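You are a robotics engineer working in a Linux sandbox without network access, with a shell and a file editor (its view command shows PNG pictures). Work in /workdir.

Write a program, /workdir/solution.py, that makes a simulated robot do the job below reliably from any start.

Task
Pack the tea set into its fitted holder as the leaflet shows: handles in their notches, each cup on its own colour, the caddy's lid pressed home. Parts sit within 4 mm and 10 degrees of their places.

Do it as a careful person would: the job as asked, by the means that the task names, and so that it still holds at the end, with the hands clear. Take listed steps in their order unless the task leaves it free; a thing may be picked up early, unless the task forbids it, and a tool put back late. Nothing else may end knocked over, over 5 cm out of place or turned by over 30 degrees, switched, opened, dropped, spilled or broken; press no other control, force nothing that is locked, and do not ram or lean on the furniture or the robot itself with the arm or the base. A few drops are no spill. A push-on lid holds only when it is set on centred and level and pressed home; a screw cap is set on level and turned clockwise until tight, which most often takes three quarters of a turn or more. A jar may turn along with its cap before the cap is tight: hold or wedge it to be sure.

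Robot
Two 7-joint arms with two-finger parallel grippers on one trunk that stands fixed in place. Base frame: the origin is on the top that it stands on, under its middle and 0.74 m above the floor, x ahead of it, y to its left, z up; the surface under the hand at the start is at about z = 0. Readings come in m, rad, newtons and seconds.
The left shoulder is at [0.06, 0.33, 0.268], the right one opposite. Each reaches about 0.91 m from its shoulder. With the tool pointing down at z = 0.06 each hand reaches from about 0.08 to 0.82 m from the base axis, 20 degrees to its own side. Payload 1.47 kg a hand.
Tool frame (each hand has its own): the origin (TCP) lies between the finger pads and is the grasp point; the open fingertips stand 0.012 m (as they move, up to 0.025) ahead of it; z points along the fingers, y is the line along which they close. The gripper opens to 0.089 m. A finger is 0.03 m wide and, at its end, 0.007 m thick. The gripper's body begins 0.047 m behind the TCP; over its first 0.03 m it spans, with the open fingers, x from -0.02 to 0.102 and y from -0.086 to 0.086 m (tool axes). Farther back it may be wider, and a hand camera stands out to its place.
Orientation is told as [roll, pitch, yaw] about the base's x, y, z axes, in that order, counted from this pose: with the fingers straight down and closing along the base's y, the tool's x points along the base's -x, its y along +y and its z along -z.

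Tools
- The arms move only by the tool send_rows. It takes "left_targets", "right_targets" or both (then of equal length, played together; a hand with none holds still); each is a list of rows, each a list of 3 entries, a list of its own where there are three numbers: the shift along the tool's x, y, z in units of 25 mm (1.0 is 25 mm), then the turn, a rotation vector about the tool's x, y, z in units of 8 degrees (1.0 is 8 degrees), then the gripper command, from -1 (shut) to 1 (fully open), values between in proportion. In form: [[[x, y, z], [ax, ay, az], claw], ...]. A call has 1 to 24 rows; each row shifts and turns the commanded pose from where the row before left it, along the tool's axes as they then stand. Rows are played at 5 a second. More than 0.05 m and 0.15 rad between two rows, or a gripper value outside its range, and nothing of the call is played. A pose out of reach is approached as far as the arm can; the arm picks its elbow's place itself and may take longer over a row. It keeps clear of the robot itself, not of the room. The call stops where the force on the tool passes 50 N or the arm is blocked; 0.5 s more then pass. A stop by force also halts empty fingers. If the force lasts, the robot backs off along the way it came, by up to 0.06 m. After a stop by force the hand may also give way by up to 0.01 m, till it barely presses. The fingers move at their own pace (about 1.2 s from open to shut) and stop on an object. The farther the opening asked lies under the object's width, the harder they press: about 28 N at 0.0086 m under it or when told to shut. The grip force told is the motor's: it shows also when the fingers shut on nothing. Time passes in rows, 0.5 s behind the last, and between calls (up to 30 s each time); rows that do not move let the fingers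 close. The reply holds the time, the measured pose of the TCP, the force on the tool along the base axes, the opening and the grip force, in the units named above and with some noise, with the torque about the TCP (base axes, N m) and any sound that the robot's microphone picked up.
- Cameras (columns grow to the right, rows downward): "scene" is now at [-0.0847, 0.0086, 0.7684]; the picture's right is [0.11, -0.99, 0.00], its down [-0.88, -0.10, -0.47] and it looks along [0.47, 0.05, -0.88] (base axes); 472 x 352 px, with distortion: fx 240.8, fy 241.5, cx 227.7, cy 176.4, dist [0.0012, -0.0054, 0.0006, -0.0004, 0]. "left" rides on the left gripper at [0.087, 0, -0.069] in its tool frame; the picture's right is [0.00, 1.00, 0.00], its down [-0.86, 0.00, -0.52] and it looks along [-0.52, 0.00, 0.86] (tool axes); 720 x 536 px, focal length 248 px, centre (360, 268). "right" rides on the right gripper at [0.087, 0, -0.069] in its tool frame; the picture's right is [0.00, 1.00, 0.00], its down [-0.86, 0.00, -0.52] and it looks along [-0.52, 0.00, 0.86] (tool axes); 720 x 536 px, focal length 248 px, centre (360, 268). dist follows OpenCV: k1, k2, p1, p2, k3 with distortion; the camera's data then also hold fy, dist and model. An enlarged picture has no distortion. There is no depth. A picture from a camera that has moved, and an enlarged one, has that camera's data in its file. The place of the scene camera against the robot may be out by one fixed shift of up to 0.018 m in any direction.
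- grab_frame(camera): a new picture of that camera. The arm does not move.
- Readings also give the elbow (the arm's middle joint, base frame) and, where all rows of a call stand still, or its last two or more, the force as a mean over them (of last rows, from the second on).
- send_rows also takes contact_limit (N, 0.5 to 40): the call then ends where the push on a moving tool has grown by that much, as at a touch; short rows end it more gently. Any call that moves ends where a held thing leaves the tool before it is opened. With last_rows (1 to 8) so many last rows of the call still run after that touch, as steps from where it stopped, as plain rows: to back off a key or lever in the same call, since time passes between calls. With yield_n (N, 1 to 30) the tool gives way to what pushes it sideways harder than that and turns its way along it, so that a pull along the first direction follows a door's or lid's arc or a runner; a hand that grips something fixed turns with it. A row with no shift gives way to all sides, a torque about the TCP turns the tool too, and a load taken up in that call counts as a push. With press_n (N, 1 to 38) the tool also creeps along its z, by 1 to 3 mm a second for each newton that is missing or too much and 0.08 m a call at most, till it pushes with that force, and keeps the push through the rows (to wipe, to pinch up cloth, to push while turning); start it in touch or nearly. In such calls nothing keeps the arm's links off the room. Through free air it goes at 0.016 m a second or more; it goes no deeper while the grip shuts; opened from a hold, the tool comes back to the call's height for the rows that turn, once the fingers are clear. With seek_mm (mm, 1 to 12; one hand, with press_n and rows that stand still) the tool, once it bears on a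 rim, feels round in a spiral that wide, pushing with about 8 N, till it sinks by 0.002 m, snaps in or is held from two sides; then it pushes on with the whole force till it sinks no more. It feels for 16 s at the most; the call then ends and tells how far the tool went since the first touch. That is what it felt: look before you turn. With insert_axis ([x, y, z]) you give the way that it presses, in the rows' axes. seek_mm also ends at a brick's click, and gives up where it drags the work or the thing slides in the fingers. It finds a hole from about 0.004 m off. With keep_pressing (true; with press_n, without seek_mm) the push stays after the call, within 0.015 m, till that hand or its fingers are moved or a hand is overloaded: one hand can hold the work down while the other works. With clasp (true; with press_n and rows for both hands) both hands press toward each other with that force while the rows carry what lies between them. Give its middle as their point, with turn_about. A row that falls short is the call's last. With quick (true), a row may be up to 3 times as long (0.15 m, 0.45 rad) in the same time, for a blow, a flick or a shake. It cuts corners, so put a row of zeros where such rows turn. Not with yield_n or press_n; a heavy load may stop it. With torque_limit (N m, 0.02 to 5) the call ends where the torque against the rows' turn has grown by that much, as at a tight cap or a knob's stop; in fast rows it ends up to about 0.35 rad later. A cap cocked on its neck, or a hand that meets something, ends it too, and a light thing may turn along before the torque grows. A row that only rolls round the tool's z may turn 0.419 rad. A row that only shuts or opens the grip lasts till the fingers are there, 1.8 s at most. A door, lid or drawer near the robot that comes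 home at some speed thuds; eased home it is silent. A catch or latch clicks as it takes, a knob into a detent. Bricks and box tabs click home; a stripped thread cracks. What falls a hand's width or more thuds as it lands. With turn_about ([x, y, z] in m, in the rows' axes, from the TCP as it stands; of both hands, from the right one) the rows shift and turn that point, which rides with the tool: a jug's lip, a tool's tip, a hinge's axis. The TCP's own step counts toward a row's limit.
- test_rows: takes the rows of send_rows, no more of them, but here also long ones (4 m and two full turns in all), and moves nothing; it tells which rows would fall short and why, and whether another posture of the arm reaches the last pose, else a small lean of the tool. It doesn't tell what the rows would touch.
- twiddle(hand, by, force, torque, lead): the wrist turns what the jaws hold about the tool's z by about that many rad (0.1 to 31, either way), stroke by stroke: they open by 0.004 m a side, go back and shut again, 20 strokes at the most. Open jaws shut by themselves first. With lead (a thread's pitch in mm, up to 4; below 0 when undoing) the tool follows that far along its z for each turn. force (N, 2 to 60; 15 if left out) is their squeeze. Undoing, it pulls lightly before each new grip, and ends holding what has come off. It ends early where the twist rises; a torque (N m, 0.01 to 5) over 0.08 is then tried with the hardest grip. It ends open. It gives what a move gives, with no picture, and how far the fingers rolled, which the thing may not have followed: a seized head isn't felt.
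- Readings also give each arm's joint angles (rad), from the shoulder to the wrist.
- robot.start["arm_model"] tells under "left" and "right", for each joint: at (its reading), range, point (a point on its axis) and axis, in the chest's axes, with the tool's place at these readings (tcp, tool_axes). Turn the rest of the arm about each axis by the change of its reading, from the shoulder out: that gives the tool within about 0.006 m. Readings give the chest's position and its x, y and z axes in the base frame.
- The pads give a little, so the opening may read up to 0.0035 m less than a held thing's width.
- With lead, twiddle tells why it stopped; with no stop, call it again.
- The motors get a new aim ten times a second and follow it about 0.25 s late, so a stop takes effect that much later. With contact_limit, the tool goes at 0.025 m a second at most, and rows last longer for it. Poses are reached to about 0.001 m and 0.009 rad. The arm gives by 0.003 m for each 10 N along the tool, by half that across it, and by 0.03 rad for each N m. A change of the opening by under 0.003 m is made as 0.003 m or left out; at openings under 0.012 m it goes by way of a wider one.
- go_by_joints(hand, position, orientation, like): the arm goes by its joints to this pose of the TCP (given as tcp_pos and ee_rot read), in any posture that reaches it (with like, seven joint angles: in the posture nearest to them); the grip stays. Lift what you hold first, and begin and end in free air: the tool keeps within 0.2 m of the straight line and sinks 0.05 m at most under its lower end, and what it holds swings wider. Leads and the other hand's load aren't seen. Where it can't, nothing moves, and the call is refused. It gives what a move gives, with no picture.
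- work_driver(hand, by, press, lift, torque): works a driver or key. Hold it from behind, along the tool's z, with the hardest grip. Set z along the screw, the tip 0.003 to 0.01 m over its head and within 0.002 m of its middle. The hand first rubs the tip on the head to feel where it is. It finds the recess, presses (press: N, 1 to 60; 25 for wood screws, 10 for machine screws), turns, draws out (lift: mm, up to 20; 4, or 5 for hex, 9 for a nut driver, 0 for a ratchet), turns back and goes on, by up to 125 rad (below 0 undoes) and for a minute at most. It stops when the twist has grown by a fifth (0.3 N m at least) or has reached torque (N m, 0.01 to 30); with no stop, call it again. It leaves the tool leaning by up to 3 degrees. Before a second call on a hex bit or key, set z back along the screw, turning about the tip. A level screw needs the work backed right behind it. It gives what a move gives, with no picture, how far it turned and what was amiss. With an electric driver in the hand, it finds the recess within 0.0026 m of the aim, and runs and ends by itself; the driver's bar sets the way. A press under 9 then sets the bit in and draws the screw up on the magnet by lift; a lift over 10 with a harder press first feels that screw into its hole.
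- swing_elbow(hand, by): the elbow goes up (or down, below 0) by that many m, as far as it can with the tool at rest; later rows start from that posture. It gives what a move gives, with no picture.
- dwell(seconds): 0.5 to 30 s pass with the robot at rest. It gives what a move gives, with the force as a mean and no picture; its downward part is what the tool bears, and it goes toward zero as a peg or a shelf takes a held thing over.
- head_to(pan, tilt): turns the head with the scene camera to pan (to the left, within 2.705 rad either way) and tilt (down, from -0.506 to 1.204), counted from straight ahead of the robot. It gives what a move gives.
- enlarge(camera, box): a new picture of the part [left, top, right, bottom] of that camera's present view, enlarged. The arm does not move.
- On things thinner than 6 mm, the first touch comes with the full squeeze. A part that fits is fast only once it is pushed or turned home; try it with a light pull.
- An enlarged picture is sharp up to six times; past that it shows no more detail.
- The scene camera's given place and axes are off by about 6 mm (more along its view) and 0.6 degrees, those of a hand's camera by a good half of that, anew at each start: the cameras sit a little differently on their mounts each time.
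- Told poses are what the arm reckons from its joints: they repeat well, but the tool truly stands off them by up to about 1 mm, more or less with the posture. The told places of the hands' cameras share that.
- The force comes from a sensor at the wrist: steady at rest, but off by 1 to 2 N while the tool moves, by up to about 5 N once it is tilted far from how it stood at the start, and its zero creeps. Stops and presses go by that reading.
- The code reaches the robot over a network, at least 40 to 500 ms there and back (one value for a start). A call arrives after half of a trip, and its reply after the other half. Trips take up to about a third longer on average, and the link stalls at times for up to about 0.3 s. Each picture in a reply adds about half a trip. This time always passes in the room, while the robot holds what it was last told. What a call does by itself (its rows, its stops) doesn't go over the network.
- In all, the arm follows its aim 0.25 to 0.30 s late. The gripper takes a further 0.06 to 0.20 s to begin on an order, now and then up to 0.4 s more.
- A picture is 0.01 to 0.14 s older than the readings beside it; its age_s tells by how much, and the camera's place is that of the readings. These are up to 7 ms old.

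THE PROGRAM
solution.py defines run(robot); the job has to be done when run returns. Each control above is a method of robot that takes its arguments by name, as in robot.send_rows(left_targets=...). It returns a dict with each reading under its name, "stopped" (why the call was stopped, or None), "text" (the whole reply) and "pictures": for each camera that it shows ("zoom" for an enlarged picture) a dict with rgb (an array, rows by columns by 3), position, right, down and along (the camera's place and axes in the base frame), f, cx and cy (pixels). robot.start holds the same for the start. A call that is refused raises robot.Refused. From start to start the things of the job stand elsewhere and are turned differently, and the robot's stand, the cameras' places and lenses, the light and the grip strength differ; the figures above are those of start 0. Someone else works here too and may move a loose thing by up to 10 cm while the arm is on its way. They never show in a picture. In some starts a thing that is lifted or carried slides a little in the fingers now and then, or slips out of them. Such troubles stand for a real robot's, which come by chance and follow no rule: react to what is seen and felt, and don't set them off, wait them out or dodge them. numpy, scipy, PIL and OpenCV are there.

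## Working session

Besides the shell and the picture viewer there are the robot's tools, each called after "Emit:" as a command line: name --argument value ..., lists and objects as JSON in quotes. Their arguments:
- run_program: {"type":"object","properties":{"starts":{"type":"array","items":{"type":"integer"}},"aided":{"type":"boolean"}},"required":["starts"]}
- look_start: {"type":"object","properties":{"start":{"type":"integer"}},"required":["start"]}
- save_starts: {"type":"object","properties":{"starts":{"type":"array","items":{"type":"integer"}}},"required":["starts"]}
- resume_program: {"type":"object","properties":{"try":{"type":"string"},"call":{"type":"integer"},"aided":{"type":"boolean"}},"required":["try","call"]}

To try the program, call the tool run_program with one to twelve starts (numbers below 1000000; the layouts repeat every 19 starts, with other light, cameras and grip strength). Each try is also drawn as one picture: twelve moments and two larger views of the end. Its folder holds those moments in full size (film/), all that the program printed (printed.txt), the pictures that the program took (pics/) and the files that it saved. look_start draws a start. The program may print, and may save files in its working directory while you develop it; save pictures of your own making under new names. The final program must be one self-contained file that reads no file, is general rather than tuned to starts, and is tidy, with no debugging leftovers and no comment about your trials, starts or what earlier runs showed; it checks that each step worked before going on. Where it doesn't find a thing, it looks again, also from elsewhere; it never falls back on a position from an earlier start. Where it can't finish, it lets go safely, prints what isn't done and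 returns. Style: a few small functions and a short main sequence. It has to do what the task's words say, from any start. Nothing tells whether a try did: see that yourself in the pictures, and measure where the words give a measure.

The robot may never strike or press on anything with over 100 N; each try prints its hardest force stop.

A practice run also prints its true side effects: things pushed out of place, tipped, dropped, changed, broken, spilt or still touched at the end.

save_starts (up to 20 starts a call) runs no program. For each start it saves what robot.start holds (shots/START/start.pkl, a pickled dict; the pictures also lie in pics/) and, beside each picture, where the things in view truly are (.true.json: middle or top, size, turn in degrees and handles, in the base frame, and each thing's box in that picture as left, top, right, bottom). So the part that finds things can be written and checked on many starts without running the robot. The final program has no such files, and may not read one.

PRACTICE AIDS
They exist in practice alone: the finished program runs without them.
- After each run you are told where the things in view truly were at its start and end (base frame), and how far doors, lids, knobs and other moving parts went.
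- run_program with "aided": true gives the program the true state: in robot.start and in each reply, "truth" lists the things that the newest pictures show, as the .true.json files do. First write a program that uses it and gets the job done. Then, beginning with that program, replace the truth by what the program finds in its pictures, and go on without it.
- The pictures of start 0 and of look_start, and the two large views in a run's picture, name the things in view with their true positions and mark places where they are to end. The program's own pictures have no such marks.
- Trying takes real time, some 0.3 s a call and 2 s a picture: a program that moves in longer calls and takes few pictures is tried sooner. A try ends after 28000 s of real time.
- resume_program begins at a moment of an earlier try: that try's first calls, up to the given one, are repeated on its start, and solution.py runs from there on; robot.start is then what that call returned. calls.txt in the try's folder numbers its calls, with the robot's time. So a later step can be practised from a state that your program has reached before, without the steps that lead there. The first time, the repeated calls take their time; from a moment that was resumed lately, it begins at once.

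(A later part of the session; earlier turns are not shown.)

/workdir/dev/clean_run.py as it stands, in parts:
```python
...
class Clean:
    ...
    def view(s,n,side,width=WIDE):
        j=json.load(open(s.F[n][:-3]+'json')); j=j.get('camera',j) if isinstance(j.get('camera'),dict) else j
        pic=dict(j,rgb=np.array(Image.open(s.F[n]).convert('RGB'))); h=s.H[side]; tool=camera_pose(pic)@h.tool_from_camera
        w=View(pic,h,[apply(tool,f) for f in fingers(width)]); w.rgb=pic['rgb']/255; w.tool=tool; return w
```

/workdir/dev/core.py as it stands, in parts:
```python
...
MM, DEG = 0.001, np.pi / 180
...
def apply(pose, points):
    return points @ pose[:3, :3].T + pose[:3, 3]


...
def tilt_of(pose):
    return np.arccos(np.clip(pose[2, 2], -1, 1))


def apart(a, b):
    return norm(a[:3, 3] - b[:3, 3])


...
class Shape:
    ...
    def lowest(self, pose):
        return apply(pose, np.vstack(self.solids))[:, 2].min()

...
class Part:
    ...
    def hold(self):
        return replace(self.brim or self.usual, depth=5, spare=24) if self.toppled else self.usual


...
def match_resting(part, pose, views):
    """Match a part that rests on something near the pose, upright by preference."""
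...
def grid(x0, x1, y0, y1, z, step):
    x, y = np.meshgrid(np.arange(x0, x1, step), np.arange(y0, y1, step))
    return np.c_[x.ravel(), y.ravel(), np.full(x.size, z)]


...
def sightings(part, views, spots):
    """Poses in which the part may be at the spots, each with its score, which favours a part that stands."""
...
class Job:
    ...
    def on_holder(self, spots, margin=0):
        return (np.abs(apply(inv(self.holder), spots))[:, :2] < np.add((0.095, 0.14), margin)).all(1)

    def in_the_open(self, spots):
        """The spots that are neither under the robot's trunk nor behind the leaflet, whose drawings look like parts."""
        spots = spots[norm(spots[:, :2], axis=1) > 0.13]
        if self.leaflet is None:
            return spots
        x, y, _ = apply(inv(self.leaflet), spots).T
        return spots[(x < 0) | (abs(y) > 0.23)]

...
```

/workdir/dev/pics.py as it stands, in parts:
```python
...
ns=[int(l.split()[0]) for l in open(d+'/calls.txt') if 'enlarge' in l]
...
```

```bash
cd /workdir && sed -n 420,800p solution.py
```

```text
def match(part, guesses, views, trust):
    """Fit a part from each guess, favouring the first. Gives the best pose, scored by outline, colour and tilt."""
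    fits = [fit(part.shape, guess, views, trust, reaches) for guess in guesses for reaches in (NEARBY, CLOSELY)]
    pose, score = fits[np.argmax([score + 0.06 * (k < 2) for k, (_, score) in enumerate(fits)])]
    if part.shape is CADDY:
        pose = tea_on_top(pose, views)
    likeness = gather(views, lambda view: view.likeness(part.tints), apply(pose, part.shape.surface))
    return pose, score * min(1, 0.2 + 1.5 * likeness.sum() / (len(likeness) + 1)) * (1 - tilt_of(pose) / 30)


def settled(shape, pose):
    """The pose set down on the table, the board or the holder, if it is that near one of them."""
    drop = min(np.subtract((TABLE_TOP, BOARD_TOP, HOLDER_TOP), shape.lowest(pose)), key=abs)
    return raised(pose, drop) if abs(drop) < 4 * MM else pose


def match_resting(part, pose, views):
    """Match a part that rests on something near the pose, upright by preference."""
    top = (0, 0, part.usual.height * MM)
    tips = [np.cross(pose[:3, 2], (0, 0, 1))] * int(tilt_of(pose) < 20 * DEG) + [np.zeros(3)]
    guesses = [settled(part.shape, nudged(pose, np.r_[0, 0, 0, tip], top)) for tip in tips]
    pose = settled(part.shape, match(part, guesses, views, STANDING)[0])
    level = part.shape.lowest(pose)
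    other_level = [raised(pose, TABLE_TOP + BOARD_TOP - 2 * level)] if level < 2 * BOARD_TOP else []
    return match(part, [pose, *other_level], views, STANDING)


def match_held(part, pose, view, tool):
    """Match a part that was gripped in the pose, and may have slid, swung or turned between the fingers since."""
    middle = part.shape.middle
    swings = [frame(-apply(pose, middle)) @ nudged(pose, np.r_[0, 0, 0, angle * tool[:3, 1]], middle)
              for angle in np.arange(-88, 89, 8) * DEG]
    spots = apply(pose, middle) + grid(-0.024, 0.025, -0.01, 0.035, 0, 2 * MM)[:, [0, 2, 1]] @ tool[:3, :3].T
    slid = [raised(pose, -slide * MM) for slide in (3, 6, 9, 15)]
    pose, _ = match(part, [pose, *slid, *search(part.shape, [view], spots, swings, 2, 1)], [view], HELD)
    pose, sight = turned(part.shape, pose, [view]), unit(apply(pose, middle) - view.camera[:3, 3])
    return match(part, [frame(sight * farther * MM) @ pose for farther in (0, -6, 6)], [view], HELD)


def search(shape, views, spots, turns, count, coarse):
    """Try the shape in every turn at every spot. Gives the best poses that differ in place or tilt, best first."""
    hits, seen = tally = np.zeros((2, len(turns), len(spots)))
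    tiles = np.unique(np.round(spots[:, :2] / 0.16), axis=0, return_inverse=True)[1].ravel()
    for tile in (np.flatnonzero(tiles == number) for number in range(tiles.max() + 1)):
        middle = spots[tile].mean(0)
        for view in (view for view in views if shape is LEAFLET or view.sees(spots[tile]).any()):
            for k, turn in enumerate(turns):
                lines = outline(shape, frame(middle) @ turn, view, 7 * MM * coarse)
                tally[:, k, tile] += support(view, *lines, spots[tile] - middle, 1.2 * coarse)
    score, axes, poses = hits / (seen + 0.1 * seen.max() + 1), np.array(turns)[:, :3, 2], []
    while len(poses) < count and score.max() > -1:
        k, best = np.unravel_index(score.argmax(), score.shape)
        poses.append(frame(spots[best]) @ turns[k])
        score[np.ix_(axes @ axes[k] > 0.6, norm(spots - spots[best], axis=1) < 15 * MM)] = -1
    return poses


def grid(x0, x1, y0, y1, z, step):
    x, y = np.meshgrid(np.arange(x0, x1, step), np.arange(y0, y1, step))
    return np.c_[x.ravel(), y.ravel(), np.full(x.size, z)]


def spins(count):
    return [frame(yaw=angle) for angle in circle(count)]


def lyings(shape, fallen):
    """Ways in which the shape may lie on the origin: about upright, or anyhow if it may have fallen."""
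    if shape is TONGS:
        tilts = (-20, -10, 10, 20) if fallen else (0,)
        turns = [spin @ frame(pitch=tilt * DEG) for tilt in tilts for spin in spins(90)]
    else:
        turns = [spin @ frame(pitch=tilt) @ spin.T for tilt in np.arange(0, 181 if fallen else 25, 12) * DEG
                 for spin in spins(int(26 * np.sin(tilt)) + 1)]
    points = [apply(turn, shape.surface) for turn in turns]
    return [frame(-np.r_[p[:, :2].mean(0), p[:, 2].min()]) @ turn for turn, p in zip(turns, points)]


def promising(part, views, spots, count=2500):
    """The spots at which the views show the part's colour, with edges round about."""
    middles = np.array_split(spots + (0, 0, part.shape.middle[2]), len(spots) // 30000 + 1)
    total = np.zeros((len(spots), 2))
    for view in views:
        edges = cv2.GaussianBlur(norm(view.grain(1.2)[..., :2], axis=2), (0, 0), 14)
        layer = np.dstack([edges * cv2.GaussianBlur(view.likeness(part.tints), (0, 0), 5) * view.clear, view.clear])
        total += np.vstack([view.sample(layer, points[None])[0] for points in middles])
    return spots[np.argsort(-total[:, 0] / (total[:, 1] + 0.3))[:count]]


def turned(shape, pose, views):
    """The pose turned about its own axis so that handle and spout, if there are any, lie best on edges."""
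    if shape not in (TEAPOT, PITCHER):
        return pose
    return max((pose @ spin for spin in spins(90)), key=lambda turn: evidence(shape, turn, views, True) @ (1, -0.1))


def sightings(part, views, spots):
    """Poses in which the part may be at the spots, each with its score, which favours a part that stands."""
    if part.attempts > 1 and part.shape is not TONGS:
        views = [view.without_lines() for view in views]
    shape, spots = part.shape, promising(part, views, spots)
    body = Shape(shape.solids[:1], shape.rims) if shape in (TEAPOT, PITCHER) else shape
    coarse = 1.5 if shape is TONGS else 1
    poses = search(body, views, spots, lyings(body, fallen=False), 4, coarse)
    if part.attempts > 1:
        poses += search(body, views, spots, lyings(body, fallen=True), 8, coarse)
    found = [match_resting(part, turned(shape, fit(body, pose, views)[0], views), views) for pose in poses]
    return [(pose, SEEN + (score - SEEN) * (0.6 if tilt_of(pose) > TOPPLED else 1)) for pose, score in found]


def find_rigid(shape, views, spots, turns, trust):
    """The best pose of a large thing, and its score."""
    guesses = search(shape, views, spots, turns, 4, 2.5)
    return max((fit(shape, pose, views, trust, WIDELY) for pose in guesses), key=by_score)


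def calibrate(hand, holder, views):
    """Fit the holder's pose and the small error of the camera's mount to views of one hand. Gives the holder's pose."""
    error = np.r_[hand.mount[:3, 3], turn_of(hand.mount)]
    for reach in np.repeat(NEARBY, 2):
        rows = []
        for view in views:
            points, normals, offsets, weights = edge_offsets(HOLDER, holder, view, reach)
            axes, eye = view.camera[:3, :3], view.camera[:3, 3]
            rows.append((np.c_[normals, np.cross(points - holder[:3, 3], normals),
                               -normals @ axes, -np.cross(points - eye, normals) @ axes], offsets, weights))
        step = least_step(rows, np.r_[LEVEL, MOUNT], np.r_[np.zeros(6), error])
        holder, error = nudged(holder, step[:6]), error + step[6:]
        hand.mount = nudged(np.eye(4), error)
    return holder


# ---------------------------------------------------------------- moving

DOWN = np.diag([-1.0, 1.0, -1.0, 1.0])
WIDE = 89.4 * MM        # the jaws' full opening
TOUCH = 5               # newtons
ROOM = 1.5 * MM         # that the fingers need at the least
MARGIN = 22 * MM        # kept from all things on the way, which leaves room for a held part to slide
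FARTHEST = 0.66         # that any part of a hand goes ahead: things hang on the wall behind the table
FAR_BOX, NEAR_BOX = [130, 0, 590, 342], [150, 140, 570, 453]    # the parts of a picture that are enlarged


class Setback(Exception):
    """A step didn't go as it should."""


def fingertip(width):
    """How far the fingertips stand ahead of the tool's origin at this opening."""
    return np.sqrt(0.055 ** 2 - (width / 2 - 0.0089) ** 2) - 0.03


def fingers(width):
    half, tip = width / 2 / MM, fingertip(width) / MM
    return [block(-15, 15, side * half, side * (half + thick), tip - back, tip - front) for side in (1, -1)
            for front, back, thick in ((0, 10, 8), (10, 37, 14), (37, 55, 28), (55, 95, 50))]


def gripper(width):
    return fingers(width) + [block(-25, 25, -52, 52, -90, -45), block(-22, 102, -18, 18, -110, -55),
                             block(-50, 50, -55, 55, -260, -90)]


def clearance(boxes, tool, cloud, floor=BOARD_TOP):
    """For each box in the tool's frame: its distance from the cloud's points and from the floor."""
    local = apply(inv(tool), cloud)
    local = local[(np.abs(local - (0.01, 0, -0.09)) < (0.13, 0.12, 0.22)).all(1)]
    outside = (np.maximum(np.maximum(box.min(0) - local, local - box.max(0)), 0) for box in boxes)
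    return np.minimum([np.sqrt(np.einsum('ij,ij->i', out, out).min(initial=1)) for out in outside],
                      apply(tool, np.array(boxes))[..., 2].min(1) - floor)


def near_wall(tool):
    return apply(tool, np.vstack(gripper(0)))[:, 0].max() > FARTHEST


def lift_over(boxes, tool, cloud):
    """By how much the tool has to be raised for the boxes to keep the margin."""
    lifts = np.arange(0, 0.2, 5 * MM)
    return next((lift for lift in lifts if clearance(boxes, raised(tool, lift), cloud).min() > MARGIN), 0.2)


def backed(tool, distance):
    """The tool drawn back as nearly upward as it can be while a thing stays between its jaws."""
    return frame(distance * unit((0, 0, 1) - tool[2, 1] * tool[:3, 1])) @ tool


class Hand:
    """One arm with its jaws and its camera."""

    def __init__(self, robot, side):
        self.robot, self.side = robot, side
        self.base = np.array(robot.start['arm_model'][side]['point'][0][:2])
        self.sign = np.sign(self.base[1])
        self.home = frame((0.32, 0.48 * self.sign, 0.33), yaw=np.pi) @ DOWN
        self.mount, self.board_tint = np.eye(4), None
        self.opening, self.heard = WIDE, ''
        self.gripped = self.held = None     # a part's pose in the tool's frame: as gripped, and as last seen
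        self.note(robot.start)
        self.tool_from_camera = inv(camera_pose(robot.start['pictures'][side])) @ self.pose

    def note(self, reply):
        self.pose = frame(reply[self.side + '_tcp_pos'], *reply[self.side + '_ee_rot']) @ DOWN
        self.width = reply[self.side + '_grip_width']
        self.wound = abs(reply[self.side + '_joint angles'][2]) > 0.5
        self.heard += ''.join(line for line in reply['text'].splitlines() if line.startswith('heard'))
        return reply

    @property
    def holds(self):
        return self.opening == 0 and self.width > 4 * MM

    def polar(self, pose):
        """A tool pose as radius and bearing from the arm's base, height, roll, pitch, and the wrist's twist."""
        x, y = pose[:2, 3] - self.base
        roll, pitch, yaw = Rotation.from_matrix((pose @ DOWN)[:3, :3]).as_euler('xyz')
        bearing = np.arctan2(y, x)
        return np.array([np.hypot(x, y), bearing, pose[2, 3], roll, pitch, (yaw - bearing) % (2 * np.pi) - np.pi])

    def unpolar(self, radius, bearing, z, roll, pitch, twist):
        x, y = self.base + radius * np.array([np.cos(bearing), np.sin(bearing)])
        return frame((x, y, z), roll, pitch, twist + bearing + np.pi) @ DOWN

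    def strain(self, tool):
        """How near the tool pose is to the wrist's limits; infinite beyond them, or too near the wall."""
        twist, wrist_radius = abs(self.polar(tool)[5]), self.polar(tool @ frame((0, 0, -0.2)))[0]
        if tool[2, 2] > -0.45 or twist > 160 * DEG or wrist_radius < 0.14 or near_wall(tool):
            return np.inf
        return (twist / (150 * DEG)) ** 4 + max(0, 0.21 - wrist_radius) / 0.015 + abs(tool[2, 1])

    def way(self, start, goal, step, turn=0.14):
        """Poses from start to goal that go round the arm's base and keep the wrist within its range."""
        a, b = self.polar(start), self.polar(goal)
        radius, bearing, z, roll, pitch, twist = b - a
        length, angle = norm([radius, bearing * max(a[0], b[0]), z]), np.hypot(roll, pitch) + abs(twist + bearing)
        return [self.unpolar(*point) for point in np.linspace(a, b, int(max(length / step, angle / turn)) + 2)[1:]]

    def targets(self, path):
        steps = [inv(a) @ b for a, b in zip([self.pose] + path, path)]
        claw = float(np.clip(2 * self.opening / WIDE - 1, -1, 1))
        return {self.side + '_targets': [[(step[:3, 3] / 0.025).tolist(), (turn_of(step) / (8 * DEG)).tolist(), claw]
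                                         for step in steps]}

    def reaches(self, *goals):
        """Whether the arm can go through the goals, and keep off the wall on the way."""
        path = [self.pose]
        for goal in goals:
            path += self.way(path[-1], goal, 0.15, 0.8)
        if any(map(near_wall, path[1:])):
            return False
        return 'every row is in reach' in self.robot.test_rows(**self.targets(path[1:][:24]))['text']

    def play(self, path, **options):
        """Send the poses as rows. Gives the reason if a call was stopped."""
        rows = self.targets(path)[self.side + '_targets']
        for first in range(0, len(rows), 24):
            reply = self.note(self.robot.send_rows(**{self.side + '_targets': rows[first:first + 24]}, **options))
            if reply['stopped']:
                return reply['stopped']
        return None

    def move(self, *goals, step=20 * MM):
        """Go through the goals, and make up for what is missing at the last."""
        for _ in range(3):
            path = [self.pose]
            for goal in goals:
                path += self.way(path[-1], goal, step)
            stopped = self.play(path[1:] + path[-1:])
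            if stopped:
                raise Setback(stopped)
            if apart(self.pose, goals[-1]) < 3 * MM:
                return
            goals = goals[-1:]
        raise Setback('the arm fell short')

    def rise(self, height):
        self.play(self.way(self.pose, raised(self.pose, height), 10 * MM))

    def withdraw(self, height):
        """Go up to the height, and straighten the tool on the way."""
        radius, bearing, z, _, _, twist = self.polar(self.pose)
        self.play(self.way(self.pose, self.unpolar(radius, bearing, max(z, height), 0, 0, twist), 30 * MM))

    def feel(self, goal):
        """Go slowly to the goal, or till something is touched. Gives the distance that is left."""
        self.play(self.way(self.pose, goal, 4 * MM), contact_limit=TOUCH)
        return apart(self.pose, goal)

    def travel(self, goal, cloud, load=None):
        """Go to the goal, over the things on the way, but no higher than that takes."""
        boxes = gripper(max(self.opening, self.width)) + ([] if load is None else [load])
        step = 30 * MM if load is None else 20 * MM
        path = [self.pose] + self.way(self.pose, goal, step)
        lifts = maximum_filter1d([lift_over(boxes, pose, cloud) for pose in path], 3)
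        self.move(*map(raised, path, lifts), goal, step=step * 1.2)

    def grip(self, opening):
        self.opening = opening
        self.play([self.pose] * 2)

    def look(self, box):
        picture = self.robot.enlarge(camera=self.side, box=box)['pictures']['zoom']
        self.pose = camera_pose(picture) @ self.tool_from_camera
        return View(picture, self, [apply(self.pose, finger) for finger in fingers(self.width)])

    def unwind(self):
        """Go home by the joints, in the posture that leaves them all room to turn. That is safe only high up."""
        self.withdraw(self.home[2, 3])
        if self.pose[2, 3] > 0.22:
            with suppress(self.robot.Refused):
                self.note(self.robot.go_by_joints(hand=self.side, position=self.home[:3, 3].tolist(),
                                                  orientation=[0, 0, np.pi], like=[-0.5, -0.5, 0, 2.2, 0, 1.4, -0.5]))


# ---------------------------------------------------------------- the job

ATTEMPTS = 11           # for each part
SLACK = 8 * MM          # by which the jaws open wider than a part to let it go

# Where to look: x, y and yaw of the left hand's views (the right hand's mirror them), and the areas to be searched.
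SURVEY = [(0.37, 0.38, 180), (0.27, 0.33, 90), (0.42, 0.38, -90), (0.27, 0.16, -90), (0.29, 0.02, 0), (0.38, 0.02, 180)]
HOLDER_SPOTS = grid(0.2, 0.5, -0.25, 0.25, HOLDER_TOP, 7 * MM)
LEAFLET_SPOTS = grid(0.4, 0.7, -0.3, 0.3, TABLE_TOP, 7 * MM)


def grips(part):
    """Tool poses in the part's frame, by lean about the jaws' line, turn about the part's axis and shift along it."""
    hold, leans, turns, shifts, lengthwise = part.hold, range(-45, 46, 15), range(-90, 90, 15), [0], (0, 0, -1)
    if part.shape is TONGS:
        turns, shifts, lengthwise = [0], range(-30, 31, 10), (1, 0, 0)
    elif part.toppled:
        leans, shifts = range(-165, 181, 15), range(0, int(hold.height) - 3, 10)
    elif part.shape.keyed:
        turns = range(-45, 46, 15)
    back = frame((0, 0, hold.depth * MM - fingertip(hold.width * MM)))
    spots = {shift: (np.multiply(shift, lengthwise) + (0, 0, hold.height)) * MM for shift in shifts}
    return {(lean, turn + half, shift): frame(spot, yaw=(turn + half) * DEG) @ DOWN @ frame(pitch=lean * DEG) @ back
            for lean in leans for turn in turns for half in (0, 180) for shift, spot in spots.items()}


def oddness(part, lean, turn, shift):
    """How far a grip is from the plainest. Teapot and pitcher have twelve flats, which hold better than their edges."""
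    return (abs(lean) + abs(shift)) / 30 + part.shape.keyed * ((1 + np.cos(turn * DEG)) / 4 + (turn % 30 == 0) / 3)


def load_box(part, held):
    """The box round a held part, in the tool's frame."""
    points = apply(held, part.shape.surface)
    return block(*np.c_[points.min(0), points.max(0)].ravel() / MM)


class Job:
    """What is known of the things on the table, and the steps that pack them."""

    def __init__(self, robot):
        self.parts, self.hands = tea_set(), [Hand(robot, 'left'), Hand(robot, 'right')]
        self.hand, self.holder, self.leaflet = self.hands[1], None, None
        self.survey_heights = cycle((0.3, 0.24))

    # What stands where

    def where(self, part):
        """A packed part's pose is kept in the holder's frame, a loose part's in the robot's."""
        return self.holder @ part.pose if part.packed else part.pose

    def seat(self, part):
        if part.base:
            rim = self.where(part.base) @ frame((0, 0, part.base.shape.rims[0][0, 2]))
            return frame(rim[:3, 3] - (0, 0, part.sunk * MM))
        return self.holder @ frame(np.r_[part.well, -part.sunk] * MM, yaw=-90 * DEG)

    def sits(self, part, pose):
        off = inv(self.seat(part)) @ pose
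        return norm(off[:3, 3]) < 3.5 * MM and (norm(turn_of(off)) if part.shape.keyed else tilt_of(off)) < 8 * DEG

    def cloud(self, but=None):
        """Points on all the things whose places are known."""
        things = [(HOLDER, self.holder), (LEAFLET, self.leaflet)]
        things += [(part.shape, self.where(part)) for part in self.parts if part is not but]
        points = [apply(pose, shape.surface) for shape, pose in things if pose is not None]
```

```bash
cd /workdir && sed -n 800,1175p solution.py
```

```text
        points = [apply(pose, shape.surface) for shape, pose in things if pose is not None]
        return np.vstack([np.zeros((0, 3)), *points])

    def on_holder(self, spots, margin=0):
        return (np.abs(apply(inv(self.holder), spots))[:, :2] < np.add((0.095, 0.14), margin)).all(1)

    def in_the_open(self, spots):
        """The spots that are neither under the robot's trunk nor behind the leaflet, whose drawings look like parts."""
        spots = spots[norm(spots[:, :2], axis=1) > 0.13]
        if self.leaflet is None:
            return spots
        x, y, _ = apply(inv(self.leaflet), spots).T
        return spots[(x < 0) | (abs(y) > 0.23)]

    def rest(self):
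        hand = self.hand
        hand.withdraw(0.2)
        hand.opening = WIDE
        with suppress(Setback):
            hand.travel(hand.home, self.cloud())
        hand.unwind()

    def use(self, hand):
        """Make it the working hand. The other goes home first, and so does an arm whose joints are wound up."""
        if hand is not self.hand or hand.wound:
            self.rest()
        self.hand = hand
        return hand

    # Finding things

    def view_from(self, pose, box=FAR_BOX):
        self.hand.travel(pose, self.cloud())
        return self.hand.look(box)

    def views_over_holder(self, height, box):
        return [self.view_from(self.holder @ frame((0, 0, height), yaw=yaw * self.hand.sign * DEG) @ DOWN, box)
                for yaw in (90, -90)]

    def calibrate(self, views):
        """Find the holder in two views that face each other, and calibrate the hand's camera on it."""
        hand = self.hand
        (first, score), (second, _) = (find_rigid(HOLDER, [view], HOLDER_SPOTS, spins(80), FREE) for view in views)
        if score < SEEN or apart(first, second) > 0.04:
            raise Setback('the holder was not found')
        holder = frame((*(first + second)[:2, 3] / 2, HOLDER_TOP), yaw=np.arctan2(first[1, 0], first[0, 0]))
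        hand.mount = inv(views[0].told) @ holder @ inv(first) @ views[0].camera
        self.holder = calibrate(hand, holder, views)
        self.holder = calibrate(hand, self.holder, views + self.views_over_holder(0.11, NEAR_BOX))
        board = apply(self.holder, along(rectangle(-110, 110, -180, 180, -28), 5 * MM)[0])
        hand.board_tint = np.median(gather(views, lambda view: view.tint, board), axis=0)

    def find_holder(self, views, blinds=()):
        """Measure where the holder is now: it is loose."""
        packed = [apply(self.where(part), solid) for part in self.parts if part.packed for solid in part.shape.solids]
        masked = [view.without([*packed, *blinds]) for view in views]
        found = fit(HOLDER, self.holder, masked, UPRIGHT)
        if found[1] < SEEN + 0.1:
            found = max(found, find_rigid(HOLDER, views, HOLDER_SPOTS, spins(80), LEVEL), key=by_score)
        if found[1] < SEEN:
            raise Setback('the holder was not found')
        self.holder = found[0]

    def share_wells(self, views):
        """Give each cup the well of its colour."""
        cups = [part for part in self.parts if part.shape is CUP]
        floors = [apply(self.holder, ring(4, -cups[0].sunk, *well)) for well in CUP_WELLS]
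        likeness = [[gather(views, lambda view: view.likeness(cup.tints), floor).mean() for floor in floors]
                    for cup in cups]
        for cup, well in zip(cups, linear_sum_assignment(likeness, maximize=True)[1]):
            cup.well = CUP_WELLS[well]

    def assign(self, parts, found):
        """Share the sightings' places among the parts so that the scores add up to the most. Gives the parts seen."""
        places, best = [], {}
        for part, pose, score in sorted((sighting for sighting in found if sighting[2] > SEEN), key=lambda s: -s[2]):
            middle = apply(pose, part.shape.middle)[:2]
            place = next((k for k, other in enumerate(places) if norm(middle - other) < 0.03), len(places))
            places += [middle] * (place == len(places))
            best.setdefault((parts.index(part), place), (score, pose))
        scores = [[best.get((row, place), [0])[0] for place in range(len(places))] for row in range(len(parts))]
        pairs = [pair for pair in zip(*linear_sum_assignment(scores, maximize=True)) if pair in best]
        for row, place in pairs:
            parts[row].pose = best[row, place][1]
        return [parts[row] for row, _ in pairs]

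    def survey(self):
        """Look over the table with both hands for the holder, the leaflet and the parts that are not packed."""
        loose, found, middle_views = [part for part in self.parts if not part.packed], [], []
        height = next(self.survey_heights)
        for hand in self.hands[::-1]:
            self.use(hand).opening = WIDE
            views = [self.view_from(frame((x, y * hand.sign, height), yaw=yaw * hand.sign * DEG) @ DOWN)
                     for x, y, yaw in SURVEY]
            if hand.board_tint is None:
                self.calibrate(views[-2:])
            else:
                self.find_holder(views[-2:])
            spots = grid(0.04, 0.6, -0.03, 0.64, 3 * MM, 2.5 * MM) * (1, hand.sign, 1)
            spots = self.in_the_open(spots[~self.on_holder(spots, 0.01)])
            found += [(part, pose, score) for part in loose for pose, score in sightings(part, views, spots)
                      if abs(part.shape.lowest(pose) - BOARD_TOP / 2) < 6 * MM]
            middle_views += views[2:]
        self.assign(loose, found)
        if self.leaflet is None:
            self.share_wells(middle_views[-2:])
        turns = [frame(yaw=yaw * DEG) for yaw in range(-30, 31, 3)]
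        self.leaflet, _ = find_rigid(LEAFLET, middle_views, LEAFLET_SPOTS, turns, LEVEL)

    def plausible(self, part, pose, views):
        """Whether the pose is over the table, in two views, clear of other parts, and not just the holder's edges."""
        middle = apply(pose, part.shape.middle)
        taken = [apply(self.where(other), other.shape.middle) for other in self.parts
                 if other is not part and other.pose is not None]
        edges = [apply(self.holder, rim[[k - 1, k]]) for rim in HOLDER.rims[:2] for k in range(4)]
        hits, seen = evidence(part.shape, pose, [view.without(edges) for view in views])
        return (part.shape.lowest(pose) > -4 * MM and hits > SEEN * seen
                and sum(view.sees(middle[None])[0] for view in views) > 1
                and all(norm(place - middle) > 0.025 for place in taken))

    def look_round(self, part):
        """Look for a part from three sides of the place where it was last, however it may lie. Tells if it was seen."""
        near = part.pose
        hand = self.use(min(self.hands, key=lambda hand: norm(near[:2, 3] - hand.base)))
        hand.opening = WIDE
        radius, bearing = hand.polar(near)[:2]
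        views = [self.view_from(hand.unpolar(np.clip(radius, 0.24, 0.49), bearing, 0.22, 0, 0, twist * DEG))
                 for twist in (-80, 0, 80)]
        x, y = near[:2, 3]
        spots = grid(x - 0.15, x + 0.15, y - 0.15, y + 0.15, 3 * MM, 2.5 * MM)
        upper, cloud = self.on_holder(spots), self.cloud(but=part)
        spots = np.vstack([spots[~upper], cloud[(cloud[:, 2] > HOLDER_TOP + 0.015) & self.on_holder(cloud)],
                           *(spots[upper] * (1, 1, 0) + (0, 0, HOLDER_TOP - sunk) for sunk in (0, 0.012))])
        found = [(pose, score) for pose, score in sightings(part, views, self.in_the_open(spots))
                 if self.plausible(part, pose, views)]
        found += [match_resting(part, near, views), match(part, [self.seat(part)], views, LEVEL)]
        return self.assign([part], [(part, *sighting) for sighting in found])

    def find(self, part):
        """Look as widely as it takes: after a failure the old views are not trusted."""
        if part.attempts > 1:
            self.rest()
        if part.pose is None or part.attempts % 3 == 0:
            self.survey()
        if part.pose is None or part.attempts > 1 and not self.look_round(part):
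            raise Setback('it was not found')

    # Choosing a grip

    def costs(self, part, pose, spare, approach=()):
        """For each grip that has room with the part at the pose, and at these distances before: how awkward it is."""
        cloud = np.vstack([self.cloud(but=part), apply(pose, part.shape.surface)])
        local = apply(inv(pose), cloud)
        cloud = cloud[(norm(local[:, :2], axis=1) > (part.hold.width / 2 + 5) * MM) & (norm(local, axis=1) < 0.3)]
        floor, costs = np.clip(part.shape.lowest(pose), TABLE_TOP, BOARD_TOP), {}
        room_at = partial(clearance, gripper(part.hold.width * MM + spare), cloud=cloud, floor=floor)
        for key, grip in grips(part).items():
            tool = pose @ grip
            strain = self.hand.strain(tool)
            if strain < np.inf and all(room_at(backed(tool, by)).min() > ROOM for by in (0, *approach)):
                tightness = np.maximum(6 * MM / room_at(tool) - 0.4, 0).sum()
                costs[key] = strain + tightness + oddness(part, *key)
        return costs

    def plan(self, part, seat):
        """Choose a hand. Gives its grip and the part's turn in the seat for which there is room, or else None."""
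        table = grips(part)
        for hand in sorted(self.hands, key=lambda hand: norm(part.pose[:2, 3] - hand.base)):
            self.use(hand)
            picks = self.costs(part, part.pose, part.hold.spare * MM, (0.015, 0.03))
            puts = self.costs(part, raised(seat, part.gap * MM), SLACK)
            pairs = [(picks[a] + puts[b] + 0.6 * part.leans.count(a[0]), a, b) for a in picks for b in puts
                     if a == b or a[0] == b[0] and not part.shape.keyed]
            tried, out_of_reach = 0, set()
            for _, a, b in sorted(pairs):
                if a in out_of_reach or tried > 40:
                    continue
                tried += 1
                pick, put = part.pose @ table[a], seat @ table[b]
                if not hand.reaches(backed(pick, 0.06), pick):
                    out_of_reach.add(a)
                elif hand.reaches(raised(pick, 0.03), raised(put, 0.05), put):
                    part.leans += (a[0],)
                    return table[a], frame(yaw=(b[1] - a[1]) * DEG)
        return None

    # Handling a part

    def pick(self, part, grip):
        """Look at the part from close by, grip it and lift it."""
        hand = self.hand
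        hand.opening = (part.hold.width + part.hold.spare) * MM
        pose, score = match_resting(part, part.pose, [self.view_from(backed(part.pose @ grip, 0.06), NEAR_BOX)])
        if score < SEEN or apart(pose, part.pose) > 9 * MM:
            raise Setback('it is not where it was')
        part.pose = pose
        hand.move(backed(pose @ grip, 0.045))
        if hand.feel(pose @ grip) > 3 * MM:
            raise Setback('the fingers met something')
        hand.grip(0)
        if not hand.holds or abs(hand.width - part.hold.width * MM) > 4.5 * MM and not part.toppled:
            raise Setback('the grip missed it')
        hand.gripped = hand.held = inv(hand.pose) @ pose
        hand.move(raised(hand.pose, 15 * MM), step=8 * MM)
        self.measure(part)

    def measure(self, part):
        """See how the part sits in the hand. Gives the view."""
        hand = self.hand
        view = hand.look(NEAR_BOX)
        pose, score = match_held(part, hand.pose @ hand.gripped, view, hand.pose)
        if not hand.holds or score < SEEN / 2:
            raise Setback('it is not in the hand as it should be')
        hand.held = inv(hand.pose) @ pose
        if tilt_of(inv(hand.gripped) @ hand.held) > 20 * DEG:
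            raise Setback('it has swung in the hand')
        return view

    def line_up(self, part, spin):
        """Carry the part over its seat, and look at both till they agree."""
        hand = self.hand
        for _ in range(4):
            hover = raised(self.seat(part) @ spin @ inv(hand.held), part.sunk * MM + MARGIN)
            if apart(hand.pose, hover) > 8 * MM:
                hand.travel(hover, self.cloud(but=part), load_box(part, hand.held))
            else:
                hand.move(hover)
            view = self.measure(part)
            self.find_holder([view], [apply(hand.pose @ hand.held, solid) for solid in part.shape.solids])
            off = inv(raised(self.seat(part) @ spin, part.sunk * MM + MARGIN)) @ hand.pose @ hand.held
            if norm(off[:3, 3]) < 2 * MM and norm(turn_of(off)) < 3 * DEG:
                return

    def put(self, part, spin):
        """Lower the part into its seat by touch. If it keeps catching on the rim, feel round for the seat."""
        hand = self.hand
        for attempt in range(3):
            self.line_up(part, spin)
            seated = self.seat(part) @ spin @ inv(hand.held)
            deep_enough = seated[2, 3] + (part.sunk / 2 if part.gap else 3) * MM
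            hand.move(raised(seated, (part.sunk + 5) * MM))
            hand.feel(raised(seated, (part.gap or -4) * MM))
            if attempt == 2 and not part.shape.keyed and hand.pose[2, 3] > deep_enough:
                hand.play([hand.pose] * 2, press_n=6, seek_mm=4, insert_axis=(-hand.pose[2, :3]).tolist())
            if hand.pose[2, 3] < deep_enough or not hand.holds:
                return
            hand.move(raised(seated, part.sunk * MM + MARGIN), step=8 * MM)
        raise Setback('it does not go into its seat')

    def stand_up(self, part):
        """Hold the part over the freest spot of the table, as upright as there is room for."""
        hand, cloud = self.hand, self.cloud(but=part)
        spots = grid(0.28, 0.45, 0.1, 0.45, BOARD_TOP, 0.02) * (1, hand.sign, 1)
        spot = max(spots, key=lambda spot: norm(cloud[::10, :2] - spot[:2], axis=1).min())
        bearing, choices = hand.polar(frame(spot))[1], []
        for lean in np.arange(-60, 61, 5) * DEG:
            for twist in np.arange(-150, 151, 30) * DEG:
                tool = hand.unpolar(0, bearing, 0, 0, lean, twist)
                pose = tool @ hand.held
                tool = frame(spot - (*pose[:2, 3], part.shape.lowest(pose))) @ tool
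                if clearance(gripper(hand.width + SLACK), tool, cloud).min() > ROOM:
                    choices.append((raised(tool, MARGIN), tilt_of(pose) + abs(twist) / 30))
        for tool, _ in sorted(choices, key=by_score):
            if hand.reaches(raised(hand.pose, 0.03), raised(tool, 0.03), raised(tool, -MARGIN)):
                return hand.travel(tool, cloud, load_box(part, hand.held))

    def set_down(self, part):
        """Stand the part on the table, if it is still in the hand."""
        hand = self.hand
        hand.grip(0)
        if hand.holds:
            with suppress(Setback):
                self.stand_up(part)
            hand.feel(raised(hand.pose, -4 * MM - part.shape.lowest(hand.pose @ hand.held)))

    def let_go(self, part):
        hand = self.hand
        if hand.held is not None:
            part.pose, hand.held = hand.pose @ hand.held, None
        if hand.holds:
            hand.grip(max(hand.width, part.hold.width * MM) + SLACK)
        hand.rise(0.05)

    def make_room(self, part):
        """Set the part's nearest loose neighbour aside."""
        loose = [other for other in self.parts if other is not part and not other.packed and other.pose is not None]
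        nearest = min(loose, key=lambda other: apart(other.pose, part.pose), default=None)
        if nearest and apart(nearest.pose, part.pose) < 0.1:
            self.carry(nearest, aside=True)

    def carry(self, part, aside=False):
        """Take the part to its seat or, if no one grip serves at both ends, to a better place on the table."""
        direct = not (aside or part.toppled) and self.plan(part, self.seat(part))
        plan = direct or self.plan(part, part.pose)
        if not plan:
            if not aside:
                self.make_room(part)
            raise Setback('no grip has room')
        grip, spin = plan
        try:
            self.pick(part, grip)
            if not direct:
                raise Setback(f'the {part.name} had to be set down elsewhere first')
            self.put(part, spin)
        except Exception:
            if self.hand.held is not None:
                self.set_down(part)
            raise
        finally:
            self.let_go(part)

    def seen_in_seat(self, part, views):
        """The part's pose if the views show it in its seat, or else None."""
        seat = self.seat(part)
        pose, score = match(part, [seat], [view.without(floor=seat[2, 3] + part.sunk * MM) for view in views], LEVEL)
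        return pose if score > SEEN and self.sits(part, pose) else None

    def press(self, lid):
        """Push the lid home with the shut fingertips on its middle, harder each time, till it snaps."""
        hand = self.hand
        top = self.seat(lid)[:3, 3] + (0, 0, lid.shape.surface[:, 2].max() + fingertip(0))
        tool = hand.unpolar(*hand.polar(frame(top))[:3], 0, 0, hand.polar(hand.pose)[5])
        hand.grip(0)
        for force in (22, 30, 38, 38):
            hand.move(raised(tool, 0.05), raised(tool, 0.015))
            hand.feel(raised(tool, -4 * MM))
            hand.play([hand.pose] * 12, press_n=force)
            hand.rise(0.035)
            if any('snap' in either.heard for either in self.hands):
                return
        raise Setback('it does not snap home')

    def pack(self, part):
        """One attempt: find the part, seat it and see that it sits."""
        part.attempts += 1
        self.find(part)
        pose = part.pose
        if part.shape is CADDY_LID or not self.sits(part, pose):
            self.carry(part)
            pose = self.seen_in_seat(part, [self.hand.look(NEAR_BOX)])
        if pose is None:
            raise Setback('it does not sit in its seat')
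        if part.shape is CADDY_LID:
            self.press(part)
        part.pose, part.packed = inv(self.holder) @ (pose if part.shape is CADDY else self.seat(part)), True

    def inspect(self):
        """Look over the holder once more, for any part on top that has left its seat since it was packed."""
        self.use(self.hand).opening = WIDE
        views = self.views_over_holder(0.17, NEAR_BOX)
        self.find_holder(views)
        for part in self.parts:
            on_top = part.packed and all(other.base is not part for other in self.parts)
            if on_top and self.seen_in_seat(part, views) is None:
                part.pose, part.packed = self.where(part), False

    def next_part(self):
        """The first part in the leaflet's order that is still to be packed, and can be."""
        return next((part for part in self.parts
                     if not part.packed and part.attempts < ATTEMPTS and (not part.base or part.base.packed)), None)


def run(robot):
    job = Job(robot)
    for hand in job.hands:
        hand.unwind()
    while part := job.next_part():
        try:
            job.pack(part)
            if not job.next_part():
                job.inspect()
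        except (Setback, robot.Refused) as setback:
            print(f'{part.name}: {setback}')
    job.rest()
    left = [part.name for part in job.parts if not part.packed]
    print('Not packed: ' + ', '.join(left) if left else 'The tea set is packed.')
```

```bash
cd /workdir && cat runs/039_start1038/printed.txt; sed -n 85,150p runs/039_start1038/calls.txt | cut -c1-150; ls runs/039_start1038/pics | grep png | tr '\n' ' '; cat dev/clean_run.py; cat dev/pics.py
```

```text
sieve: the grip missed it
The tea set is packed.
85 263.0 s enlarge
86 265.4 s send_rows
87 267.7 s send_rows
88 269.1 s send_rows
89 271.2 s send_rows
90 271.5 s enlarge
91 273.2 s send_rows
92 279.1 s send_rows
93 280.2 s send_rows
94 281.6 s go_by_joints
95 284.1 s test_rows
96 284.5 s test_rows
97 288.2 s send_rows
98 288.6 s enlarge
99 290.2 s send_rows
100 293.6 s send_rows
101 295.4 s send_rows
102 296.8 s send_rows
103 297.1 s enlarge
104 302.7 s send_rows
105 303.1 s enlarge
106 305.2 s send_rows
107 307.8 s send_rows
108 309.5 s send_rows
109 311.6 s send_rows
110 311.9 s enlarge
111 314.4 s test_rows
112 314.7 s test_rows
113 320.5 s send_rows
114 320.8 s enlarge
115 322.5 s send_rows
116 325.7 s send_rows
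117 328.0 s send_rows
118 330.0 s send_rows
119 331.8 s send_rows
120 336.6 s send_rows
121 337.7 s send_rows
122 338.7 s go_by_joints
123 341.4 s send_rows
124 341.8 s enlarge
125 345.6 s send_rows
126 345.9 s enlarge
127 349.6 s send_rows
128 349.9 s enlarge
129 364.1 s test_rows
130 364.4 s test_rows
131 367.5 s send_rows
132 367.8 s enlarge
133 369.4 s send_rows
134 372.6 s send_rows
135 374.5 s send_rows
136 375.9 s send_rows
137 376.3 s enlarge
138 382.8 s send_rows
139 388.1 s send_rows
140 388.4 s enlarge
141 390.3 s send_rows
142 390.7 s enlarge
143 392.7 s send_rows
144 394.4 s send_rows
145 396.0 s send_rows
146 398.1 s send_rows
147 398.4 s enlarge
148 400.7 s test_rows
149 401.0 s test_rows
150 407.5 s send_rows
000_left.png 000_right.png 000_scene.png 008_zoom.png 010_zoom.png 014_zoom.png 017_zoom.png 021_zoom.png 025_zoom.png 028_zoom.png 032_zoom.png 042_zoom.png 044_zoom.png 048_zoom.png 050_zoom.png 054_zoom.png 058_zoom.png 061_zoom.png 064_zoom.png 074_zoom.png 079_zoom.png 083_zoom.png 088_zoom.png 098_zoom.png 103_zoom.png 106_zoom.png 111_zoom.png 120_zoom.png 126_zoom.png 128_zoom.png 134_zoom.png 138_zoom.png 149_zoom.png 151_zoom.png 154_zoom.png 158_zoom.png 164_zoom.png 167_zoom.png 170_zoom.png 175_zoom.png 180_zoom.png 186_zoom.png 188_zoom.png 193_zoom.png 202_zoom.png 207_zoom.png 210_zoom.png 215_zoom.png 224_zoom.png 229_zoom.png 231_zoom.png 236_zoom.png 250_zoom.png 256_zoom.png 259_zoom.png 264_zoom.png 275_zoom.png 280_zoom.png 282_zoom.png 288_zoom.png 297_zoom.png 303_zoom.png 305_zoom.png 310_zoom.png 320_zoom.png 325_zoom.png 327_zoom.png 332_zoom.png 342_zoom.png 347_zoom.png 350_zoom.png 355_zoom.png 359_zoom.png 362_zoom.png """Views of a run that kept no log: calibrate from its pictures."""
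import sys,os; sys.path.insert(0,'dev')
from replay import *
import core
class Clean:
    def __init__(s,run):
        s.d=d=glob.glob('runs/'+run+'*')[0]
        fs=sorted(glob.glob(d+'/pics/*_zoom.png'),key=lambda f:int(f.split('/')[-1].split('_')[0]))
        s.ns=[int(l.split()[0]) for l in open(d+'/calls.txt') if 'enlarge' in l][-len(fs):]; s.F=dict(zip(s.ns,fs))
        st=pickle.load(open(sorted(glob.glob('shots/*/start.pkl'))[0],'rb'))
        s.job=job=Job(types.SimpleNamespace(start=st)); s.P={p.name:p for p in job.parts}; s.H={h.side:h for h in job.hands}
        cache='/tmp/cal_'+os.path.basename(d)+'.pkl'
        if not os.path.exists(cache):
            mid=[]
            for side,k in (('right',0),('left',8)):
                job.hand=s.H[side]; vs=[s.view(n,side) for n in s.ns[k:k+8]]; mid+=vs[2:6]
                job.views_over_holder=lambda *a:vs[6:]; job.calibrate(vs[4:6])
            leaf,_=find_rigid(LEAFLET,mid,LEAFLET_SPOTS,[frame(yaw=y*DEG) for y in range(-30,31,3)],LEVEL)
            pickle.dump((job.holder,leaf,[(h.mount,h.board_tint) for h in job.hands]),open(cache,'wb'))
        job.holder,job.leaflet,hs=pickle.load(open(cache,'rb'))
        for h,(m,t) in zip(job.hands,hs): h.mount,h.board_tint=m,t
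    def view(s,n,side,width=WIDE):
        j=json.load(open(s.F[n][:-3]+'json')); j=j.get('camera',j) if isinstance(j.get('camera'),dict) else j
        pic=dict(j,rgb=np.array(Image.open(s.F[n]).convert('RGB'))); h=s.H[side]; tool=camera_pose(pic)@h.tool_from_camera
        w=View(pic,h,[apply(tool,f) for f in fingers(width)]); w.rgb=pic['rgb']/255; w.tool=tool; return w
import sys,glob; sys.path.insert(0,'dev')
import numpy as np; from PIL import Image; from mont import mont
d=glob.glob('runs/'+sys.argv[1]+'*')[0]
fs=sorted(glob.glob(d+'/pics/*_zoom.png'),key=lambda f:int(f.split('/')[-1].split('_')[0]))
ns=[int(l.split()[0]) for l in open(d+'/calls.txt') if 'enlarge' in l]
F=dict(zip(ns[-len(fs):],fs)); pick=[int(a) for a in sys.argv[2:]]
mont([np.array(Image.open(F[n]).convert('RGB').resize((600,447))) for n in pick],'view/p.png',3,tags=[str(n) for n in pick])
```

View /workdir/runs/039_start1038/film.png

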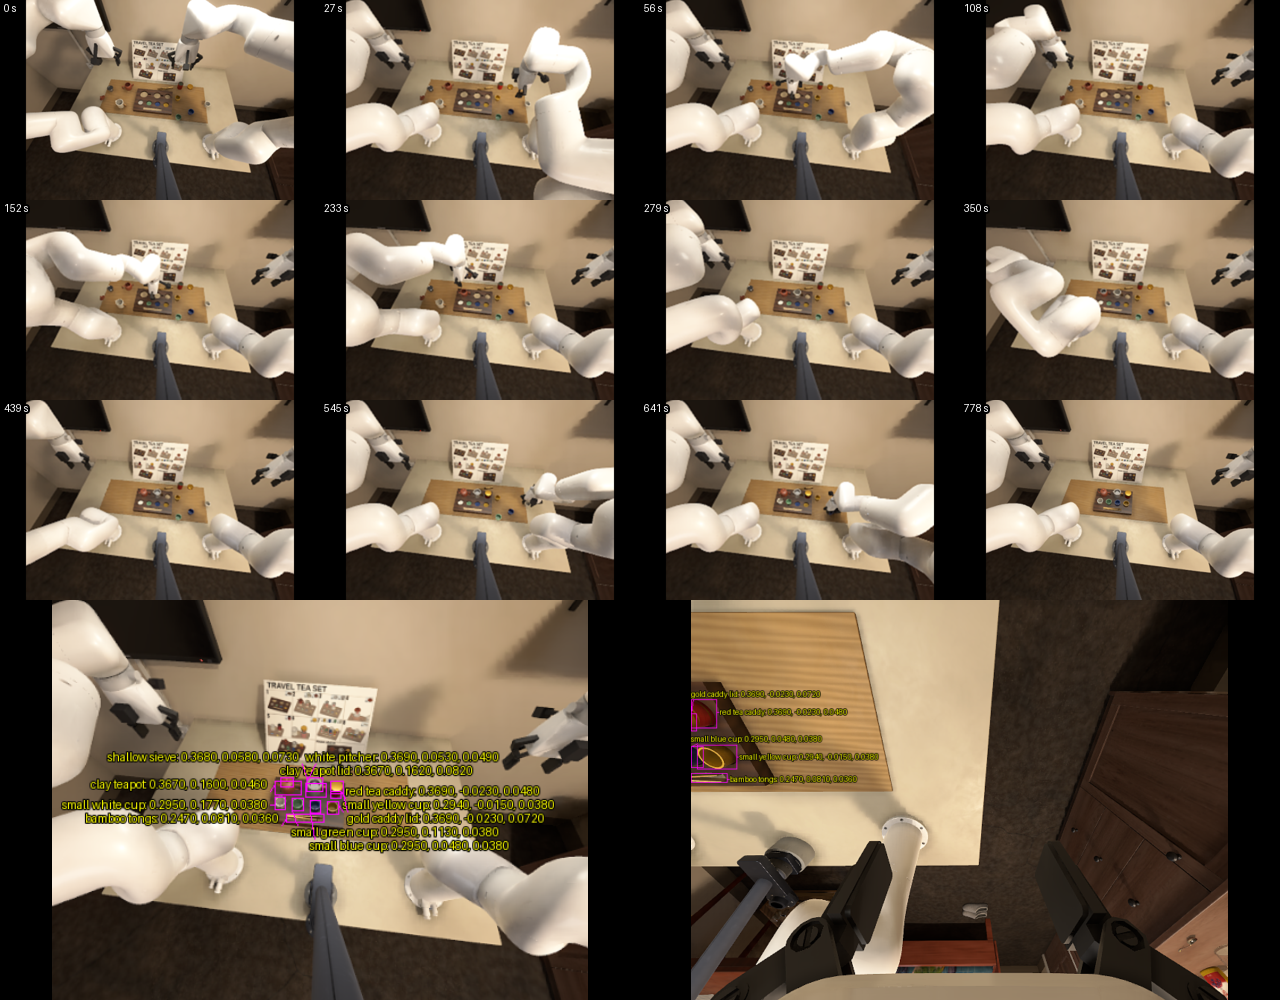

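```bash
cd /workdir && python dev/pics.py 039_start1038 114 124 126 128 132 137 && cat > /tmp/t.py <<'EOF'
import sys; sys.path.insert(0,'dev')
from clean_run import *
np.set_printoptions(precision=4,suppress=True)
def show(tag,p,pose,score): print(tag,apply(pose,p.shape.middle),'tilt %.1f'%(tilt_of(pose)/DEG),'low %.1f'%(p.shape.lowest(pose)/MM),'score %.2f'%score)
C=Clean('039_start1038'); p=C.P['sieve']; p.attempts=1
vs=[C.view(n,'left') for n in C.ns[8:14]]
spots=grid(0.1,0.25,0.38,0.52,3*MM,2.5*MM)
pose,score=max(sightings(p,vs,spots),key=by_score); show('survey',p,pose,score); p.pose=pose
w=(p.hold.width+p.hold.spare)*MM
q,s=match_resting(p,pose,[C.view(114,'left',w)]); show('close',p,q,s)
vs=[C.view(n,'left') for n in (124,126,128)]
pose,score=max(sightings(p,vs,grid(0.03,0.3,0.3,0.6,3*MM,2.5*MM)),key=by_score); show('round',p,pose,score)
q,s=match_resting(p,pose,[C.view(132,'left',w)]); show('close2',p,q,s)
C=Clean('038_start1031'); p=C.P['pitcher']; p.attempts=1
vs=[C.view(n,'left') for n in C.ns[8:14]]
spots=grid(0.04,0.6,0.1,0.64,3*MM,2.5*MM); spots=C.job.in_the_open(spots[~C.job.on_holder(spots,0.01)])
for pose,score in sightings(p,vs,spots): show('survey',p,pose,score)
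pose,score=max(sightings(p,vs,spots),key=by_score); p.pose=pose
w=(p.hold.width+p.hold.spare)*MM
for n in (80,96,152):
    q,s=match_resting(p,pose,[C.view(n,'left',w)]); show('close %d apart %.1f'%(n,apart(q,pose)/MM),p,q,s)
print(C.ns[14:40])
EOF
python /tmp/t.py
```

```text
survey [0.1661 0.4508 0.0123] tilt 1.9 low 0.1 score 0.54
close [0.1657 0.4507 0.0118] tilt 0.4 low 0.0 score 0.55
round [0.1162 0.52   0.012 ] tilt 1.2 low -0.0 score 0.56
close2 [0.1157 0.52   0.0119] tilt 0.6 low 0.0 score 0.77
survey [0.18   0.3777 0.0344] tilt 15.9 low 0.3 score 0.62
survey [0.1796 0.3778 0.0337] tilt 15.8 low -0.3 score 0.61
survey [0.1859 0.3708 0.0376] tilt 19.3 low 1.1 score 0.51
survey [0.1749 0.3762 0.0293] tilt 16.9 low -4.5 score 0.52
close 80 apart 4.3 [0.1794 0.3796 0.0332] tilt 11.2 low 0.1 score 0.70
close 96 apart 4.1 [0.1794 0.3795 0.0334] tilt 11.4 low 0.3 score 0.69
close 152 apart 2.4 [0.1811 0.3792 0.0339] tilt 14.5 low 0.0 score 0.56
[45, 48, 57, 62, 65, 70, 80, 87, 89, 91, 96, 107, 109, 112, 114, 117, 120, 126, 128, 131, 133, 136, 139, 141, 143, 145]
```

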